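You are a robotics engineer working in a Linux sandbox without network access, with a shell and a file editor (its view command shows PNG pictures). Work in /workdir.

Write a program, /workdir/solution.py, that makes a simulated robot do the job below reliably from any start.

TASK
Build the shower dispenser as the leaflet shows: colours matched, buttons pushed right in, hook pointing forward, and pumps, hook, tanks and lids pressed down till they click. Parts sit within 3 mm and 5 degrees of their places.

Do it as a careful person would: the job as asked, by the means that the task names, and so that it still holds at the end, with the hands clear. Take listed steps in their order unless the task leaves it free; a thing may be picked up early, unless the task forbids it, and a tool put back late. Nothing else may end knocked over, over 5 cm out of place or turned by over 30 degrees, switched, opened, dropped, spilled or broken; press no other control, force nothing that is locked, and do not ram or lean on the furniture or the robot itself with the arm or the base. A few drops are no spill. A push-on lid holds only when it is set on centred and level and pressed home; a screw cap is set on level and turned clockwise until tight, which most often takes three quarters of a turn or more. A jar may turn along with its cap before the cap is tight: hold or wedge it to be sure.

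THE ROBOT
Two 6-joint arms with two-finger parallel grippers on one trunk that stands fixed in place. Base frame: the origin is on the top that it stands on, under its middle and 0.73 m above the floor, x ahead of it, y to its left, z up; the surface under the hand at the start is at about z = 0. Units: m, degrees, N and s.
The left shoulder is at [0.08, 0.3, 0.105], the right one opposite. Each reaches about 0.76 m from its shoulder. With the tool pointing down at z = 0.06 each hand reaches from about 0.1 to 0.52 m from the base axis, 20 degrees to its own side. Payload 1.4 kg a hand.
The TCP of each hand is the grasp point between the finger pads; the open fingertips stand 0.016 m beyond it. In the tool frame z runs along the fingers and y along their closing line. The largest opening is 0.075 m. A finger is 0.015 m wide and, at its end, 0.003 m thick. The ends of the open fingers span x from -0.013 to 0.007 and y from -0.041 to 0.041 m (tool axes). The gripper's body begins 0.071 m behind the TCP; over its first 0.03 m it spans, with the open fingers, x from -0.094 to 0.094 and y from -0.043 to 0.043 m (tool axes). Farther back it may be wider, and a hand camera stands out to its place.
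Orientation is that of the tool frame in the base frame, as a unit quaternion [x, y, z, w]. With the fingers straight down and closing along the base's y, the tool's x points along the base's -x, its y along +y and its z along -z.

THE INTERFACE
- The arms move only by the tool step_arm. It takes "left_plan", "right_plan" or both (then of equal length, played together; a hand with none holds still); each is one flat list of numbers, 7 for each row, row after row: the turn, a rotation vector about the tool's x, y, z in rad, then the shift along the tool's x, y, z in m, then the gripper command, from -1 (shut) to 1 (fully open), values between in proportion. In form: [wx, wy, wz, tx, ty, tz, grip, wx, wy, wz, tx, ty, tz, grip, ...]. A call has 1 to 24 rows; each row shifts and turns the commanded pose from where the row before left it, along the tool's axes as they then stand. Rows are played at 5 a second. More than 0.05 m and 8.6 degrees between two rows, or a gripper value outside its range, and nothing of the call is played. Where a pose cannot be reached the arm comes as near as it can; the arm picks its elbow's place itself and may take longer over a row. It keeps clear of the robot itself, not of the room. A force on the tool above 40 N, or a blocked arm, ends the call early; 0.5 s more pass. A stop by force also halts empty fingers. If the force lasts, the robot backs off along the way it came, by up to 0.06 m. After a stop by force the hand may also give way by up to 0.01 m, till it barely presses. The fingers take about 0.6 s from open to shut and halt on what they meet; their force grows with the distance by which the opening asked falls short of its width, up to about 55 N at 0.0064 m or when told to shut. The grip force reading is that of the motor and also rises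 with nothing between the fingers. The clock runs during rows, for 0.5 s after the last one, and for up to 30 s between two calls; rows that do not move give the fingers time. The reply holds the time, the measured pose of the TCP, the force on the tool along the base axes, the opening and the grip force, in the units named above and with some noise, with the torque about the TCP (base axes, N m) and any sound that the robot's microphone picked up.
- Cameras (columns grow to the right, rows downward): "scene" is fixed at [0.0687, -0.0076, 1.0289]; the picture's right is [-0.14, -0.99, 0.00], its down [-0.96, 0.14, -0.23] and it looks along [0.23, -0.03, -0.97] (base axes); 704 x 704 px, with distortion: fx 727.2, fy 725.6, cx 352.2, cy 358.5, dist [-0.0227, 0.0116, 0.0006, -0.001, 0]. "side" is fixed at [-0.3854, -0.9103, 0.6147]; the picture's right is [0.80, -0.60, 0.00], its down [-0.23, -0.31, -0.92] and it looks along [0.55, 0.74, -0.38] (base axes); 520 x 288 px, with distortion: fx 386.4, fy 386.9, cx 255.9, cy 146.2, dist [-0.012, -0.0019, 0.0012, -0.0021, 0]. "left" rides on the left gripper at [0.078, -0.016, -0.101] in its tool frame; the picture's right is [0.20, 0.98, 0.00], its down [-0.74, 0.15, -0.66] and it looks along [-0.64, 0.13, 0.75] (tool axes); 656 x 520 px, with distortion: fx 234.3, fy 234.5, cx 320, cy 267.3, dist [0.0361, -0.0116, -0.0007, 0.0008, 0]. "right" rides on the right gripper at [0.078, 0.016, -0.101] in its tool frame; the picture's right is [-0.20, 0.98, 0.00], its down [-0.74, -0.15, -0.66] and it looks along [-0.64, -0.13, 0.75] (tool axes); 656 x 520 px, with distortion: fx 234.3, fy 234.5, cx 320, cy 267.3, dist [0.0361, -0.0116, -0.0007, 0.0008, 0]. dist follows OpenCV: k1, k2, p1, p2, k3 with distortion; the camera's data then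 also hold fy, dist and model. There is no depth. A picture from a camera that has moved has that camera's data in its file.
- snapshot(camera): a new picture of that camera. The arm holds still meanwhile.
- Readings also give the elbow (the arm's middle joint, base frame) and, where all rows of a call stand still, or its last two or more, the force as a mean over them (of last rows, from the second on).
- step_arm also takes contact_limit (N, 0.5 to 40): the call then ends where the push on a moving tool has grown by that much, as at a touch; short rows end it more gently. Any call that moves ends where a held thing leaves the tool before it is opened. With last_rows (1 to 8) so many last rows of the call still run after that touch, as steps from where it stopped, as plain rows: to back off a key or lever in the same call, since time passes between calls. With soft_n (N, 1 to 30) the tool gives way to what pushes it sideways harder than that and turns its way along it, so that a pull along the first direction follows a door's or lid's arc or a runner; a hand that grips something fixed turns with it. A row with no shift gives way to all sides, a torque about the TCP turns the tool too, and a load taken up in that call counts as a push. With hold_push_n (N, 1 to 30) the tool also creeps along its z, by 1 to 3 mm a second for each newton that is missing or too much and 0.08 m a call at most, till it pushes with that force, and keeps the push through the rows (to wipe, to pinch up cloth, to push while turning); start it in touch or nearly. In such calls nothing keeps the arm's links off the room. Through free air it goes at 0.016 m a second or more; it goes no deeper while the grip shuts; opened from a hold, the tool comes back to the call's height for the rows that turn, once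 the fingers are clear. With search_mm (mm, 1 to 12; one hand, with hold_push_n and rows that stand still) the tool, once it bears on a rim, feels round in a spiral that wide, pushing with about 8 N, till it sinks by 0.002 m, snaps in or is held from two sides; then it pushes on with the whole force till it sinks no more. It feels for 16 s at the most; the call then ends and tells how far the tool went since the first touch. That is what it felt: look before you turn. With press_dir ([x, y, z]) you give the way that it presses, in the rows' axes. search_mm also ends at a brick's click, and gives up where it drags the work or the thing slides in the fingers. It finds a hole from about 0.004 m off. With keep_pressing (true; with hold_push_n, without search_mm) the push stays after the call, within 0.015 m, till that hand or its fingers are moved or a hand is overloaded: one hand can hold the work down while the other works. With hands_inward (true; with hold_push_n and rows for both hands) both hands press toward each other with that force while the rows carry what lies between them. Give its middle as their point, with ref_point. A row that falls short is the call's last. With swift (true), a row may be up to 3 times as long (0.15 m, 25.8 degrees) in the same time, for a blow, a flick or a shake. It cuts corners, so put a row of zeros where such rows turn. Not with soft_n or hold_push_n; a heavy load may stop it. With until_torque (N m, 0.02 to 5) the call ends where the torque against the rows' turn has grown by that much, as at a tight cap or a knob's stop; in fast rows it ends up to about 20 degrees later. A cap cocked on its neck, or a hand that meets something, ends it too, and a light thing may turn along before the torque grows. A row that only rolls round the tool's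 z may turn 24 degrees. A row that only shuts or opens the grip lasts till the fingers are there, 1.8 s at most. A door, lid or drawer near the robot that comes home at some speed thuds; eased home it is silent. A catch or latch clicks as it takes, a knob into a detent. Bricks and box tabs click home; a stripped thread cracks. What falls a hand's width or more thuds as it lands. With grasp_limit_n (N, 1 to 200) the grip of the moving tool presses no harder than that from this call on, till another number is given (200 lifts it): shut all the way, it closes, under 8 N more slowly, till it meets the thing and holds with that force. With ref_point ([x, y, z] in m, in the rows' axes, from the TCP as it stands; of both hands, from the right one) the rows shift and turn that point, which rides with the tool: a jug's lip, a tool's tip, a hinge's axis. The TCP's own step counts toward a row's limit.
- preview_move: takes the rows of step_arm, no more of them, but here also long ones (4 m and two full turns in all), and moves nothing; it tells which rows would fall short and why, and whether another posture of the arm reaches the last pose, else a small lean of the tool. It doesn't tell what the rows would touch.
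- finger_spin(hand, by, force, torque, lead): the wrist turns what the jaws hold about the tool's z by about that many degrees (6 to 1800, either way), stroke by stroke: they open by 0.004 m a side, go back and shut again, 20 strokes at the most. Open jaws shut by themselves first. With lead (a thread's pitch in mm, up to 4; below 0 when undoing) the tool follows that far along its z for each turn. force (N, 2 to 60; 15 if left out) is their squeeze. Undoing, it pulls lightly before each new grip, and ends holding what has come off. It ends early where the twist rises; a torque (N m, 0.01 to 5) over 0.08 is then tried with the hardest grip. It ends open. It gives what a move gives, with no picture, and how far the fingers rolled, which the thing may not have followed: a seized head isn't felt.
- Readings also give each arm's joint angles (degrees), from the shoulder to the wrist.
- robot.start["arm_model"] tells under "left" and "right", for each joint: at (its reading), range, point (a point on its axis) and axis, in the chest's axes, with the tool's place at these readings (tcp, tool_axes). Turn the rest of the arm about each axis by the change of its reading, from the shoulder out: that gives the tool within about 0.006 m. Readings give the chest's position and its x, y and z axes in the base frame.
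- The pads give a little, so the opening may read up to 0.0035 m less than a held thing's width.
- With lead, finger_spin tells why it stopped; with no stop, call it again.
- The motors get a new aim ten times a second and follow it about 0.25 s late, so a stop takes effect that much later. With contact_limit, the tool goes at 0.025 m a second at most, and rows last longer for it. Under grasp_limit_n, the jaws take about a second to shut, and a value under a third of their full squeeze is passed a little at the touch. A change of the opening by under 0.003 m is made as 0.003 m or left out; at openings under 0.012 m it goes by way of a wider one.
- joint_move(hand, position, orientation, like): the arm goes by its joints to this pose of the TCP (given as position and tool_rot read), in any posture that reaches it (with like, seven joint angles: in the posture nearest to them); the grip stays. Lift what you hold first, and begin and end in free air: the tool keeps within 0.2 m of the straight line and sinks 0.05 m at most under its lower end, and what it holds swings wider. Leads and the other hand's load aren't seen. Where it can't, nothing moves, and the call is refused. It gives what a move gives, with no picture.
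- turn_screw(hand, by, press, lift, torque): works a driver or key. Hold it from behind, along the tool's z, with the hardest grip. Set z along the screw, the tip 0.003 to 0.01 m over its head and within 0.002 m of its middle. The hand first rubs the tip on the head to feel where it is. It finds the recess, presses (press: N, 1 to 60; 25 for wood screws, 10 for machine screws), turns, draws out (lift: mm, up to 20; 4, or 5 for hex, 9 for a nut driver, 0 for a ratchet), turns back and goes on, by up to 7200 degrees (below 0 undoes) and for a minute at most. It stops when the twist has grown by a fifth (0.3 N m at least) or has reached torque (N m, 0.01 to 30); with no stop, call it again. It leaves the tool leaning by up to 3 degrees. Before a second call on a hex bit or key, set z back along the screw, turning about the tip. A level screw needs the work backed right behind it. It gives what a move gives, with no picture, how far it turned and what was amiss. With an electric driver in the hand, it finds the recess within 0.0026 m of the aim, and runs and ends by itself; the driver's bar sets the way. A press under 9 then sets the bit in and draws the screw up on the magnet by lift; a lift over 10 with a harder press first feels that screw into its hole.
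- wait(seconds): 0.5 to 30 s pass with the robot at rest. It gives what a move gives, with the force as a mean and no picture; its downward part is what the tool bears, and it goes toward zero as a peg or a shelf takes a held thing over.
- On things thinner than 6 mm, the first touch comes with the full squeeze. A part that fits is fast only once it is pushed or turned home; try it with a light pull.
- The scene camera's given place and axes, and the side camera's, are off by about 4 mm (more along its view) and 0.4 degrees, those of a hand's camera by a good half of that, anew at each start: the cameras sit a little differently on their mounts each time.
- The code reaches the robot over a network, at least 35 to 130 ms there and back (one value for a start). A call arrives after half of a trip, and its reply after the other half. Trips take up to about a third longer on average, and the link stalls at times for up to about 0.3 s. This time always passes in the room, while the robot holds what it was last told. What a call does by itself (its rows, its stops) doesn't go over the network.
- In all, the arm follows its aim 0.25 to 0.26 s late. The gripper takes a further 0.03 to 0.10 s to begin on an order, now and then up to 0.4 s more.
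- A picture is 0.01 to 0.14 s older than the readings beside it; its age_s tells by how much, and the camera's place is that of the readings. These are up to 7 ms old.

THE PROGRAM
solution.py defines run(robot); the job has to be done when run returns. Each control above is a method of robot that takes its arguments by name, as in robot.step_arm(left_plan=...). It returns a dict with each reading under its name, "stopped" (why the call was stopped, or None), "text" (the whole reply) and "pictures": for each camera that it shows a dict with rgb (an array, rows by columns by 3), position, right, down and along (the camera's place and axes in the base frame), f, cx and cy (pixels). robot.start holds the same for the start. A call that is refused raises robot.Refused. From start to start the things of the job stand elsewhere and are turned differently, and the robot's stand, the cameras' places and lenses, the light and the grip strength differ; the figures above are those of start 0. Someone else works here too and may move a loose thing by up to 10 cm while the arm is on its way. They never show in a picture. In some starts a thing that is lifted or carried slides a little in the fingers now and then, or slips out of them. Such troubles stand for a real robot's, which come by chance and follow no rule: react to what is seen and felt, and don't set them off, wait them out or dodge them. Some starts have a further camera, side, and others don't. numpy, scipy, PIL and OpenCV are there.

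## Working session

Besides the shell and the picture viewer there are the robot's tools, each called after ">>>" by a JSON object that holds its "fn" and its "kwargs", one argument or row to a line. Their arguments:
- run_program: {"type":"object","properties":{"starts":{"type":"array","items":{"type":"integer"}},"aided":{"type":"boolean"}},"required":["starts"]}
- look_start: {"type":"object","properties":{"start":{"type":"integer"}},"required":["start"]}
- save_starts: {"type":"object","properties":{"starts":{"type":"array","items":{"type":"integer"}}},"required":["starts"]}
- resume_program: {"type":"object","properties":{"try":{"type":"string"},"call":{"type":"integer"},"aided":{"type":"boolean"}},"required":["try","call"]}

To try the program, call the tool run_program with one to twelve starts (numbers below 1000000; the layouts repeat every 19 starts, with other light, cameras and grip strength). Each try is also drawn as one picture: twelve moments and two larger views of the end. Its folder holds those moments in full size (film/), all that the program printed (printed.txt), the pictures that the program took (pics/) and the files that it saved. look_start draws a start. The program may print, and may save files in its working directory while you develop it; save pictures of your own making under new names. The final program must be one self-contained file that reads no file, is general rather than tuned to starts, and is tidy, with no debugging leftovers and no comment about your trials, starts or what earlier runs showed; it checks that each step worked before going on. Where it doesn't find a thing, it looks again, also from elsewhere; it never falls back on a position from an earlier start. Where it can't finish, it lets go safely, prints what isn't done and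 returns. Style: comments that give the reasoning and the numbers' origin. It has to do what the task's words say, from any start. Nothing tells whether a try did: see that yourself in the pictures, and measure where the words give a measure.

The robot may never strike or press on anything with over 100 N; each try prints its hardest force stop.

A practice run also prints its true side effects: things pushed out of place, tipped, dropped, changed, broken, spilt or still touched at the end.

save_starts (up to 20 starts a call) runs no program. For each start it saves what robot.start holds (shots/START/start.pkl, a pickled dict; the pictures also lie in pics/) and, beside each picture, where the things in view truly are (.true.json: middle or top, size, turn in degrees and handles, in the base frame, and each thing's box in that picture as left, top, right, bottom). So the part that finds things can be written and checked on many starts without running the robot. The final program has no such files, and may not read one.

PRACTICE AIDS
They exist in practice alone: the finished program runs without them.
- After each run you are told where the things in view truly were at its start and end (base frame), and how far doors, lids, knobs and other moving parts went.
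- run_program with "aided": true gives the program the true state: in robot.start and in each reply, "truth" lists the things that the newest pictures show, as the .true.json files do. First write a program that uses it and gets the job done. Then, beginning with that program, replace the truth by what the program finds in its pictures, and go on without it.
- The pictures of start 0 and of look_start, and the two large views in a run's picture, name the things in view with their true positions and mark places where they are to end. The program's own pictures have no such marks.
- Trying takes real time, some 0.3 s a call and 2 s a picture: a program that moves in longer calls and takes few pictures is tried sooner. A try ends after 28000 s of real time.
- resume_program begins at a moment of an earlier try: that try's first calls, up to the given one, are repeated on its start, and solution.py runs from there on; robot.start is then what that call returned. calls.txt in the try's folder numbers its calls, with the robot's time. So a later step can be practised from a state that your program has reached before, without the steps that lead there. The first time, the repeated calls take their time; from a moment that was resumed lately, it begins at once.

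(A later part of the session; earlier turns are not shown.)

View /workdir/v/a.png

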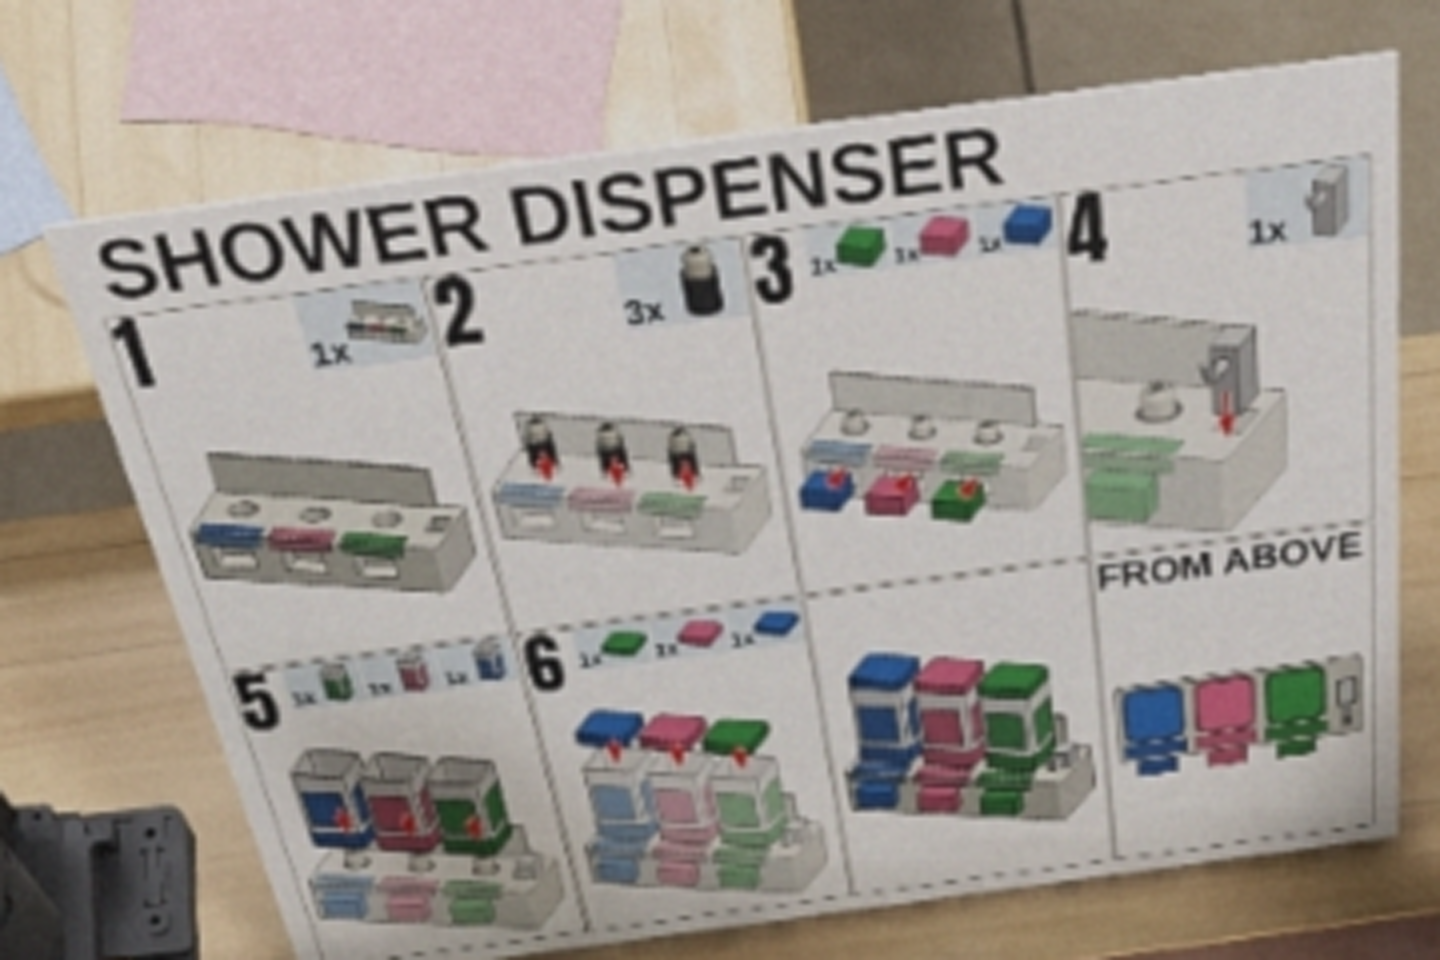

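View /workdir/v/b.png

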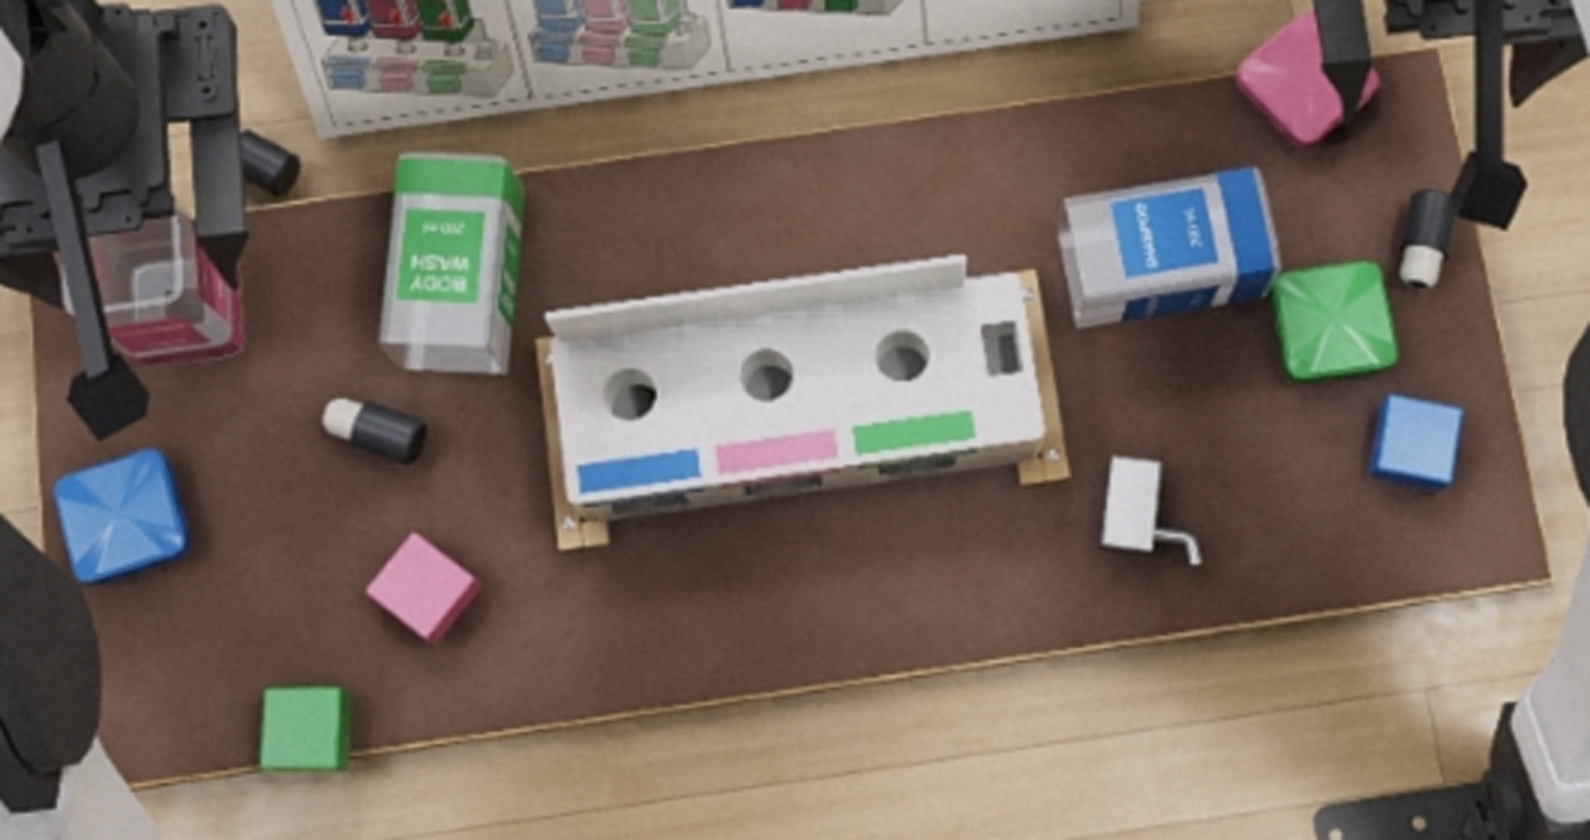

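```bash
cd /workdir; python3 -c "
import pickle,cv2,json
import numpy as np
ims=[pickle.load(open(f'shots/{i}/start.pkl','rb'))['pictures']['scene']['rgb'][:,:,::-1].copy() for i in range(19)]
for k in range(0,19,4):
    s=ims[k:k+4]
    for j,im in enumerate(s): cv2.putText(im,str(k+j),(10,40),0,1.4,(0,0,255),3)
    while len(s)<4: s.append(s[0]*0)
    cv2.imwrite(f'v/m{k//4}.png',np.vstack([np.hstack(s[:2]),np.hstack(s[2:])]))
for i in range(19):
    th={}
    for c in ['scene','left','right','side']:
        try:
            for t in json.load(open(f'shots/{i}/pics/000_{c}.true.json'))['things']:
                th[(t['name'],tuple(t.get('centre',[0])))]=t
        except FileNotFoundError: pass
    d=pickle.load(open(f'shots/{i}/start.pkl','rb'))
    print('---',i,list(d['pictures']),d['chest position'],d['left_position'],d['right_position'], d['pictures']['scene']['position'])
    for k in sorted(th):
        t=th[k]; print('  ',t['name'],t.get('centre'),t.get('yaw'),t.get('tilt'), t.get('size') if any(s in t['name'] for s in ['body','board']) and 'wash' not in t['name'] else '')
"
```

```text
--- 0 ['scene', 'right', 'left', 'side'] [-0.0001, 0.0001, 0.105] [0.3967, 0.2951, 0.1154] [0.3983, -0.2948, 0.1205] [ 0.0687 -0.0076  1.0289]
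   blue push button [0.257, -0.278, 0.023] 70.0 0 
   blue shampoo tank [0.366, -0.174, 0.039] 85.0 90 
   blue tank lid [0.31, 0.34, 0.021] -80.0 0 
   brown work board [0.322, 0.025, 0.01] -90.0 0 [0.72, 0.28, 0.02]
   dispenser body [0.318, 0.012, 0.057] -90.0 0 [0.222, 0.081, 0.09]
   flannel hook [0.242, -0.149, 0.02] -110.0 90 
   green body wash tank [0.408, 0.168, 0.039] 168.0 90 
   green push button [0.196, 0.261, 0.023] 82.0 0 
   green tank lid [0.322, -0.25, 0.021] -90.0 0 
   pink conditioner tank [0.412, 0.305, 0.06] -90.0 0 
   pink push button [0.255, 0.2, 0.023] 135.0 0 
   pink tank lid [0.448, -0.261, 0.021] -148.0 0 
   pump unit [0.336, 0.217, 0.024] 64.0 90 
   pump unit [0.356, -0.303, 0.024] 158.0 90 
   pump unit [0.488, 0.269, 0.012] 53.0 90 
   small yellow t-shirt [0.407, 0.529, 0.028] None None 
--- 1 ['scene', 'right', 'left', 'side'] [0.0001, -0.0, 0.1051] [0.3962, 0.2948, 0.1299] [0.3941, -0.2945, 0.1282] [0.3462 0.1133 1.1116]
   blue push button [0.226, -0.324, 0.023] -95.0 0 
   blue shampoo tank [0.42, -0.199, 0.039] -2.0 90 
   blue tank lid [0.322, 0.28, 0.021] -90.0 0 
   brown work board [0.322, -0.025, 0.01] -90.0 0 [0.72, 0.28, 0.02]
   dispenser body [0.318, -0.038, 0.057] -90.0 0 [0.222, 0.081, 0.09]
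   flannel hook [0.277, -0.196, 0.02] -80.0 90 
   green body wash tank [0.393, 0.173, 0.039] 174.0 90 
   green push button [0.252, 0.262, 0.023] -32.0 0 
   green tank lid [0.308, -0.319, 0.021] 180.0 0 
   pink conditioner tank [0.455, 0.279, 0.039] -35.0 90 
   pink push button [0.218, 0.113, 0.023] -90.0 0 
   pink tank lid [0.352, -0.407, 0.016] -162.0 14 
   pump unit [0.406, -0.08, 0.024] -160.0 90 
   pump unit [0.415, -0.134, 0.024] -130.0 90 
   pump unit [0.488, -0.26, 0.012] 54.0 90 
   small yellow t-shirt [0.407, 0.479, 0.028] None None 
--- 2 ['scene', 'right', 'left', 'side'] [-0.0001, 0.0001, 0.105] [0.3948, 0.2946, 0.1156] [0.399, -0.2947, 0.1206] [0.0503 0.0619 1.0496]
   blue push button [0.274, -0.345, 0.019] 6.0 32 
   blue shampoo tank [0.432, -0.167, 0.039] -2.0 90 
   blue tank lid [0.322, 0.33, 0.021] -90.0 0 
   brown work board [0.322, 0.025, 0.01] -90.0 0 [0.72, 0.28, 0.02]
   dispenser body [0.318, 0.012, 0.057] -90.0 0 [0.222, 0.081, 0.09]
   flannel hook [0.254, -0.186, 0.02] -158.0 90 
   green body wash tank [0.412, 0.158, 0.039] -44.0 90 
   green push button [0.237, 0.285, 0.023] -90.0 0 
   green tank lid [0.325, -0.235, 0.021] 149.0 0 
   pink conditioner tank [0.448, 0.263, 0.039] -11.0 90 
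   pink push button [0.234, 0.187, 0.023] -90.0 0 
   pink tank lid [0.412, -0.275, 0.021] -90.0 0 
   pump unit [0.293, 0.221, 0.024] -171.0 90 
   pump unit [0.333, 0.265, 0.024] -88.0 90 
   pump unit [0.426, -0.351, 0.017] -142.0 75 
   small yellow t-shirt [0.407, 0.529, 0.028] None None 
--- 3 ['scene', 'right', 'left', 'side'] [-0.0001, 0.0001, 0.1049] [0.3979, 0.2943, 0.1231] [0.3978, -0.295, 0.1258] [-0.066  -0.1081  1.0422]
   blue push button [0.226, -0.241, 0.023] -123.0 0 
   blue shampoo tank [0.412, -0.125, 0.06] -90.0 0 
   blue tank lid [0.305, 0.404, 0.021] 13.0 0 
   brown work board [0.322, 0.075, 0.01] -90.0 0 [0.72, 0.28, 0.02]
   dispenser body [0.318, 0.062, 0.057] -90.0 0 [0.222, 0.081, 0.09]
   flannel hook [0.235, -0.136, 0.02] 91.0 90 
   green body wash tank [0.369, 0.285, 0.039] 175.0 90 
   green push button [0.198, 0.365, 0.023] -33.0 0 
   green tank lid [0.335, -0.153, 0.021] -134.0 0 
   pink conditioner tank [0.445, 0.368, 0.039] 40.0 90 
   pink push button [0.277, 0.244, 0.023] 51.0 0 
   pink tank lid [0.451, -0.293, 0.018] 179.0 27 
   pump unit [0.347, -0.276, 0.024] 133.0 89 
   pump unit [0.45, 0.158, 0.024] 148.0 90 
   pump unit [0.477, 0.294, 0.017] 23.0 119 
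   small yellow t-shirt [0.407, 0.579, 0.028] None None 
--- 4 ['scene', 'right', 'left', 'side'] [-0.0002, 0.0001, 0.1051] [0.3988, 0.2958, 0.106] [0.3989, -0.2943, 0.1211] [0.0555 0.0225 1.073 ]
   blue push button [0.237, -0.235, 0.023] -90.0 0 
   blue shampoo tank [0.412, -0.175, 0.06] -90.0 0 
   blue tank lid [0.322, 0.33, 0.021] -90.0 0 
   brown work board [0.322, 0.025, 0.01] -90.0 0 [0.72, 0.28, 0.02]
   dispenser body [0.318, 0.012, 0.057] -90.0 0 [0.222, 0.081, 0.09]
   flannel hook [0.267, -0.168, 0.02] -72.0 90 
   green body wash tank [0.446, 0.207, 0.039] 9.0 90 
   green push button [0.223, 0.231, 0.023] 12.0 0 
   green tank lid [0.33, -0.272, 0.021] -78.0 0 
   pink conditioner tank [0.406, 0.328, 0.039] -82.0 90 
   pink push button [0.237, 0.148, 0.023] 145.0 0 
   pink tank lid [0.439, -0.302, 0.021] -179.0 0 
   pump unit [0.343, 0.172, 0.024] -130.0 90 
   pump unit [0.462, -0.115, 0.024] -93.0 91 
   pump unit [0.472, 0.328, 0.018] 26.0 72 
   small yellow t-shirt [0.407, 0.529, 0.028] None None 
--- 5 ['scene', 'right', 'left', 'side'] [0.0002, -0.0001, 0.1051] [0.3977, 0.2953, 0.1148] [0.4006, -0.2952, 0.1204] [-0.1351  0.1414  1.3757]
   blue push button [0.186, -0.42, 0.023] -8.0 0 
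   blue shampoo tank [0.401, -0.286, 0.039] -94.0 90 
   blue tank lid [0.309, 0.22, 0.021] 88.0 0 
   brown work board [0.322, -0.075, 0.01] -90.0 0 [0.72, 0.28, 0.02]
   dispenser body [0.318, -0.088, 0.057] -90.0 0 [0.222, 0.081, 0.09]
   flannel hook [0.276, -0.257, 0.02] 73.0 90 
   green body wash tank [0.412, 0.105, 0.06] -90.0 0 
   green push button [0.237, 0.185, 0.023] -90.0 0 
   green tank lid [0.322, -0.35, 0.021] -90.0 0 
   pink conditioner tank [0.434, 0.187, 0.039] -82.0 90 
   pink push button [0.227, 0.078, 0.023] 151.0 0 
   pink tank lid [0.398, -0.418, 0.021] 116.0 0 
   pump unit [0.322, -0.265, 0.035] -90.0 0 
   pump unit [0.438, -0.135, 0.024] -129.0 90 
   pump unit [0.474, 0.017, 0.018] 42.0 77 
   small yellow t-shirt [0.407, 0.429, 0.028] None None 
--- 6 ['scene', 'right', 'left', 'side'] [0.0, 0.0002, 0.1049] [0.3984, 0.295, 0.1153] [0.3988, -0.2948, 0.1205] [-0.0903 -0.184   1.0165]
   blue push button [0.149, -0.266, 0.023] -117.0 0 
   blue shampoo tank [0.321, -0.106, 0.039] 154.0 90 
   blue tank lid [0.238, 0.404, 0.021] 87.0 0 
   brown work board [0.272, 0.075, 0.01] -90.0 0 [0.72, 0.28, 0.02]
   dispenser body [0.268, 0.062, 0.057] -90.0 0 [0.222, 0.081, 0.09]
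   dispenser leaflet [0.535, 0.166, 0.133] -90.0 0 
   flannel hook [0.184, -0.115, 0.036] -90.0 0 
   green body wash tank [0.356, 0.21, 0.039] -70.0 90 
   green push button [0.163, 0.308, 0.023] -176.0 0 
   green tank lid [0.272, -0.2, 0.021] -90.0 0 
   pink conditioner tank [0.344, 0.363, 0.039] 99.0 90 
   pink push button [0.163, 0.201, 0.023] 29.0 0 
   pink tank lid [0.359, -0.2, 0.021] 93.0 0 
   pump unit [0.273, 0.243, 0.024] 128.0 90 
   pump unit [0.285, -0.284, 0.024] -157.0 91 
   pump unit [0.355, -0.025, 0.024] -114.0 90 
--- 7 ['scene', 'right', 'left', 'side'] [-0.0, -0.0002, 0.1049] [0.3977, 0.2949, 0.1156] [0.3992, -0.2948, 0.1208] [-0.1021  0.0189  1.0886]
   blue push button [0.218, -0.228, 0.023] 78.0 0 
   blue shampoo tank [0.384, -0.152, 0.039] 161.0 90 
   blue tank lid [0.323, 0.344, 0.021] 140.0 0 
   brown work board [0.322, 0.025, 0.01] -90.0 0 [0.72, 0.28, 0.02]
   dispenser body [0.318, 0.012, 0.057] -90.0 0 [0.222, 0.081, 0.09]
   flannel hook [0.223, -0.16, 0.02] 35.0 90 
   green body wash tank [0.445, 0.142, 0.039] 118.0 90 
   green push button [0.233, 0.264, 0.023] 169.0 0 
   green tank lid [0.296, -0.354, 0.016] -49.0 14 
   pink conditioner tank [0.435, 0.224, 0.039] -68.0 90 
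   pink push button [0.224, 0.147, 0.023] 32.0 0 
   pink tank lid [0.331, -0.238, 0.021] -111.0 0 
   pump unit [0.414, 0.294, 0.024] -14.0 90 
   pump unit [0.433, -0.291, 0.024] 158.0 90 
   pump unit [0.498, 0.352, 0.012] -127.0 90 
   small yellow t-shirt [0.407, 0.529, 0.028] None None 
--- 8 ['scene', 'right', 'left', 'side'] [0.0, 0.0001, 0.105] [0.3983, 0.2946, 0.1249] [0.3941, -0.295, 0.127] [ 0.3951 -0.2303  1.4281]
   blue push button [0.241, -0.373, 0.023] -62.0 0 
   blue shampoo tank [0.341, -0.27, 0.039] -41.0 90 
   blue tank lid [0.312, 0.252, 0.021] -91.0 0 
   brown work board [0.322, -0.075, 0.01] -90.0 0 [0.72, 0.28, 0.02]
   dispenser body [0.318, -0.088, 0.057] -90.0 0 [0.222, 0.081, 0.09]
   flannel hook [0.215, -0.238, 0.02] -96.0 90 
   green body wash tank [0.406, 0.059, 0.039] -82.0 90 
   green push button [0.237, 0.185, 0.023] -90.0 0 
   green tank lid [0.322, -0.35, 0.021] -90.0 0 
   pink conditioner tank [0.387, 0.177, 0.039] -179.0 90 
   pink push button [0.251, 0.079, 0.023] 75.0 0 
   pink tank lid [0.383, -0.446, 0.017] 10.0 21 
   pump unit [0.432, -0.21, 0.024] 143.0 90 
   pump unit [0.453, 0.226, 0.024] 145.0 90 
   pump unit [0.55, 0.166, 0.012] 18.0 90 
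   small yellow t-shirt [0.407, 0.429, 0.028] None None 
--- 9 ['scene', 'right', 'left', 'side'] [0.0001, -0.0001, 0.1051] [0.3978, 0.2955, 0.1154] [0.3979, -0.2948, 0.1202] [ 0.0846 -0.0844  1.0723]
   blue push button [0.173, -0.226, 0.023] 159.0 0 
   blue shampoo tank [0.381, -0.113, 0.039] 2.0 90 
   blue tank lid [0.272, 0.38, 0.021] -90.0 0 
   brown work board [0.272, 0.075, 0.01] -90.0 0 [0.72, 0.28, 0.02]
   dispenser body [0.268, 0.062, 0.057] -90.0 0 [0.222, 0.081, 0.09]
   dispenser leaflet [0.545, 0.074, 0.133] -89.0 0 
   flannel hook [0.19, -0.091, 0.02] -38.0 90 
   green body wash tank [0.288, 0.308, 0.039] 173.0 90 
   green push button [0.172, 0.327, 0.023] 121.0 0 
   green tank lid [0.265, -0.255, 0.021] -5.0 0 
   pink conditioner tank [0.362, 0.355, 0.06] -90.0 0 
   pink push button [0.221, 0.253, 0.023] 29.0 0 
   pink tank lid [0.37, -0.281, 0.021] -18.0 0 
   pump unit [0.307, -0.115, 0.024] 52.0 90 
   pump unit [0.34, 0.186, 0.024] -88.0 90 
   pump unit [0.436, 0.32, 0.012] -43.0 90 
--- 10 ['scene', 'right', 'left', 'side'] [-0.0, 0.0002, 0.105] [0.3994, 0.2943, 0.1141] [0.3986, -0.2943, 0.121] [0.0711 0.2052 1.0227]
   blue push button [0.198, -0.425, 0.023] 169.0 0 
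   blue shampoo tank [0.431, -0.262, 0.039] -57.0 90 
   blue tank lid [0.322, 0.23, 0.021] -90.0 0 
   brown work board [0.322, -0.075, 0.01] -90.0 0 [0.72, 0.28, 0.02]
   dispenser body [0.318, -0.088, 0.057] -90.0 0 [0.222, 0.081, 0.09]
   flannel hook [0.256, -0.341, 0.02] -102.0 90 
   green body wash tank [0.413, 0.069, 0.039] 64.0 90 
   green push button [0.224, 0.166, 0.023] -161.0 0 
   green tank lid [0.316, -0.439, 0.02] -115.0 25 
   pink conditioner tank [0.426, 0.151, 0.039] 2.0 90 
   pink push button [0.237, 0.105, 0.023] -90.0 0 
   pink tank lid [0.445, -0.407, 0.021] 92.0 0 
   pump unit [0.293, 0.158, 0.024] 110.0 90 
   pump unit [0.353, -0.338, 0.024] -155.0 90 
   pump unit [0.424, -0.125, 0.024] 118.0 90 
   small yellow t-shirt [0.407, 0.429, 0.028] None None 
--- 11 ['scene', 'right', 'left', 'side'] [-0.0001, -0.0001, 0.105] [0.3991, 0.2943, 0.1256] [0.3944, -0.2943, 0.1271] [ 0.0115 -0.1154  1.0384]
   blue push button [0.164, -0.175, 0.023] -57.0 0 
   blue shampoo tank [0.332, -0.11, 0.039] 9.0 90 
   blue tank lid [0.272, 0.38, 0.021] -90.0 0 
   brown work board [0.272, 0.075, 0.01] -90.0 0 [0.72, 0.28, 0.02]
   dispenser body [0.268, 0.062, 0.057] -90.0 0 [0.222, 0.081, 0.09]
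   dispenser leaflet [0.542, 0.061, 0.133] -92.0 0 
   flannel hook [0.184, -0.115, 0.036] -90.0 0 
   green body wash tank [0.366, 0.216, 0.039] -96.0 90 
   green push button [0.146, 0.36, 0.023] 170.0 0 
   green tank lid [0.272, -0.2, 0.021] -90.0 0 
   pink conditioner tank [0.357, 0.322, 0.039] 141.0 90 
   pink push button [0.157, 0.204, 0.023] 168.0 0 
   pink tank lid [0.332, -0.279, 0.021] -6.0 0 
   pump unit [0.332, 0.011, 0.024] -76.0 90 
   pump unit [0.452, 0.314, 0.012] 19.0 90 
   pump unit [0.478, -0.211, 0.012] 54.0 90 
--- 12 ['scene', 'right', 'left', 'side'] [-0.0, 0.0, 0.1051] [0.3955, 0.2947, 0.1159] [0.3988, -0.2943, 0.1209] [0.3103 0.0674 1.0904]
   blue push button [0.288, -0.363, 0.023] -170.0 0 
   blue shampoo tank [0.337, -0.199, 0.039] 164.0 90 
   blue tank lid [0.322, 0.28, 0.021] -90.0 0 
   brown work board [0.322, -0.025, 0.01] -90.0 0 [0.72, 0.28, 0.02]
   dispenser body [0.318, -0.038, 0.057] -90.0 0 [0.222, 0.081, 0.09]
   flannel hook [0.227, -0.28, 0.02] 149.0 90 
   green body wash tank [0.432, 0.123, 0.039] 40.0 90 
   green push button [0.195, 0.258, 0.023] -41.0 0 
   green tank lid [0.322, -0.3, 0.021] -90.0 0 
   pink conditioner tank [0.431, 0.287, 0.039] -104.0 90 
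   pink push button [0.271, 0.116, 0.023] -60.0 0 
   pink tank lid [0.412, -0.325, 0.021] -90.0 0 
   pump unit [0.362, 0.147, 0.024] 107.0 90 
   pump unit [0.418, -0.132, 0.024] -134.0 90 
   pump unit [0.42, -0.381, 0.024] -128.0 89 
   small yellow t-shirt [0.407, 0.479, 0.028] None None 
--- 13 ['scene', 'right', 'left', 'side'] [0.0, 0.0003, 0.105] [0.398, 0.2975, 0.1223] [0.3983, -0.2949, 0.1206] [-0.0295 -0.0229  1.1095]
   blue push button [0.248, -0.262, 0.023] -100.0 0 
   blue shampoo tank [0.4, -0.204, 0.039] 56.0 90 
   blue tank lid [0.303, 0.334, 0.021] -19.0 0 
   brown work board [0.322, 0.025, 0.01] -90.0 0 [0.72, 0.28, 0.02]
   dispenser body [0.317, 0.012, 0.057] -90.0 0 [0.222, 0.081, 0.09]
   flannel hook [0.234, -0.165, 0.036] -90.0 0 
   green body wash tank [0.406, 0.178, 0.039] 157.0 90 
   green push button [0.2, 0.3, 0.023] -159.0 0 
   green tank lid [0.326, -0.321, 0.021] 63.0 0 
   pink conditioner tank [0.412, 0.305, 0.06] -90.0 0 
   pink push button [0.26, 0.244, 0.023] 77.0 0 
   pink tank lid [0.419, -0.32, 0.021] -93.0 0 
   pump unit [0.412, 0.251, 0.024] 176.0 90 
   pump unit [0.434, -0.114, 0.024] 144.0 90 
   pump unit [0.54, 0.398, 0.012] 32.0 90 
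   small yellow t-shirt [0.407, 0.529, 0.028] None None 
--- 14 ['scene', 'right', 'left', 'side'] [0.0, -0.0002, 0.105] [0.3981, 0.2942, 0.1156] [0.3981, -0.2952, 0.1207] [-0.2475  0.1535  1.4183]
   blue push button [0.175, -0.229, 0.023] 20.0 0 
   blue shampoo tank [0.305, -0.093, 0.039] 4.0 90 
   blue tank lid [0.272, 0.38, 0.021] -90.0 0 
   brown work board [0.272, 0.075, 0.01] -90.0 0 [0.72, 0.28, 0.02]
   dispenser body [0.268, 0.062, 0.057] -90.0 0 [0.222, 0.081, 0.09]
   dispenser leaflet [0.542, 0.075, 0.133] -90.0 0 
   flannel hook [0.178, -0.09, 0.02] 141.0 90 
   green body wash tank [0.39, 0.242, 0.039] -1.0 90 
   green push button [0.156, 0.361, 0.023] 118.0 0 
   green tank lid [0.278, -0.233, 0.021] 83.0 0 
   pink conditioner tank [0.392, 0.397, 0.039] -14.0 90 
   pink push button [0.221, 0.249, 0.023] -119.0 0 
   pink tank lid [0.378, -0.29, 0.02] -57.0 22 
   pump unit [0.095, 0.038, 0.012] 166.0 90 
   pump unit [0.342, 0.116, 0.024] 150.0 90 
   pump unit [0.407, -0.008, 0.024] 140.0 90 
--- 15 ['scene', 'right', 'left', 'side'] [-0.0001, -0.0002, 0.1051] [0.3987, 0.2956, 0.1232] [0.3994, -0.295, 0.1209] [-1.0180e-01 -7.0000e-04  1.0603e+00]
   blue push button [0.238, -0.326, 0.023] -46.0 0 
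   blue shampoo tank [0.441, -0.185, 0.039] 2.0 90 
   blue tank lid [0.328, 0.32, 0.021] 56.0 0 
   brown work board [0.322, 0.025, 0.01] -90.0 0 [0.72, 0.28, 0.02]
   dispenser body [0.317, 0.012, 0.057] -90.0 0 [0.222, 0.081, 0.09]
   flannel hook [0.296, -0.216, 0.02] 178.0 90 
   green body wash tank [0.401, 0.194, 0.039] -174.0 90 
   green push button [0.224, 0.291, 0.023] 43.0 0 
   green tank lid [0.319, -0.32, 0.021] -82.0 0 
   pink conditioner tank [0.412, 0.305, 0.06] -90.0 0 
   pink push button [0.22, 0.22, 0.023] 1.0 0 
   pink tank lid [0.424, -0.342, 0.019] -115.0 21 
   pump unit [0.32, 0.176, 0.024] 90.0 90 
   pump unit [0.37, -0.136, 0.024] -102.0 90 
   pump unit [0.501, 0.327, 0.012] -63.0 90 
   small yellow t-shirt [0.407, 0.529, 0.028] None None 
--- 16 ['scene', 'right', 'left', 'side'] [-0.0001, 0.0002, 0.1051] [0.3979, 0.2942, 0.1161] [0.3986, -0.2947, 0.1209] [ 0.349  -0.2993  1.1127]
   blue push button [0.187, -0.495, 0.023] 79.0 0 
   blue shampoo tank [0.45, -0.429, 0.039] 1.0 90 
   blue tank lid [0.295, 0.146, 0.021] 174.0 0 
   brown work board [0.322, -0.175, 0.01] -90.0 0 [0.72, 0.28, 0.02]
   dispenser body [0.318, -0.188, 0.057] -90.0 0 [0.222, 0.081, 0.09]
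   flannel hook [0.256, -0.385, 0.02] -147.0 90 
   green body wash tank [0.445, -0.057, 0.04] -157.0 89 
   green push button [0.237, 0.085, 0.023] -90.0 0 
   green tank lid [0.322, -0.45, 0.021] -90.0 0 
   pink conditioner tank [0.356, 0.051, 0.039] -73.0 90 
   pink push button [0.251, -0.036, 0.023] -161.0 0 
   pink tank lid [0.436, -0.503, 0.021] -81.0 0 
   pump unit [0.324, -0.509, 0.024] 154.0 90 
   pump unit [0.404, -0.242, 0.024] 64.0 90 
   pump unit [0.409, -0.176, 0.024] 106.0 90 
   small yellow t-shirt [0.407, 0.329, 0.028] None None 
--- 17 ['scene', 'right', 'left', 'side'] [0.0002, -0.0001, 0.1051] [0.3979, 0.2945, 0.1157] [0.3983, -0.2944, 0.1205] [-0.1258  0.0057  1.0231]
   blue push button [0.226, -0.283, 0.023] -72.0 0 
   blue shampoo tank [0.377, -0.165, 0.039] 81.0 90 
   blue tank lid [0.356, 0.353, 0.021] 18.0 0 
   brown work board [0.322, 0.025, 0.01] -90.0 0 [0.72, 0.28, 0.02]
   dispenser body [0.318, 0.012, 0.057] -90.0 0 [0.222, 0.081, 0.09]
   flannel hook [0.234, -0.165, 0.036] -90.0 0 
   green body wash tank [0.441, 0.191, 0.039] -12.0 90 
   green push button [0.204, 0.301, 0.023] 19.0 0 
   green tank lid [0.342, -0.275, 0.021] -147.0 0 
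   pink conditioner tank [0.441, 0.307, 0.039] 19.0 90 
   pink push button [0.237, 0.205, 0.023] -90.0 0 
   pink tank lid [0.431, -0.303, 0.021] -150.0 0 
   pump unit [0.293, 0.193, 0.024] 159.0 90 
   pump unit [0.432, 0.121, 0.024] -31.0 90 
   pump unit [0.452, -0.141, 0.024] -14.0 90 
   small yellow t-shirt [0.407, 0.529, 0.028] None None 
--- 18 ['scene', 'right', 'left', 'side'] [0.0001, 0.0, 0.1049] [0.3972, 0.2943, 0.1223] [0.3962, -0.2955, 0.1274] [ 0.2677 -0.0386  1.0588]
   blue push button [0.147, -0.228, 0.023] 138.0 0 
   blue shampoo tank [0.355, -0.114, 0.039] 136.0 90 
   blue tank lid [0.272, 0.38, 0.021] -90.0 0 
   brown work board [0.272, 0.075, 0.01] -90.0 0 [0.72, 0.28, 0.02]
   dispenser body [0.268, 0.062, 0.057] -90.0 0 [0.222, 0.081, 0.09]
   dispenser leaflet [0.542, 0.075, 0.133] -90.0 0 
   flannel hook [0.228, -0.125, 0.02] -122.0 90 
   green body wash tank [0.323, 0.224, 0.039] -36.0 90 
   green push button [0.15, 0.329, 0.023] -23.0 0 
   green tank lid [0.263, -0.272, 0.021] -92.0 0 
   pink conditioner tank [0.355, 0.318, 0.039] -22.0 90 
   pink push button [0.206, 0.229, 0.023] 164.0 0 
   pink tank lid [0.393, -0.239, 0.021] 128.0 0 
   pump unit [0.34, 0.149, 0.024] -162.0 90 
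   pump unit [0.427, -0.171, 0.017] -26.0 75 
   pump unit [0.434, 0.247, 0.012] 0.0 90 
```

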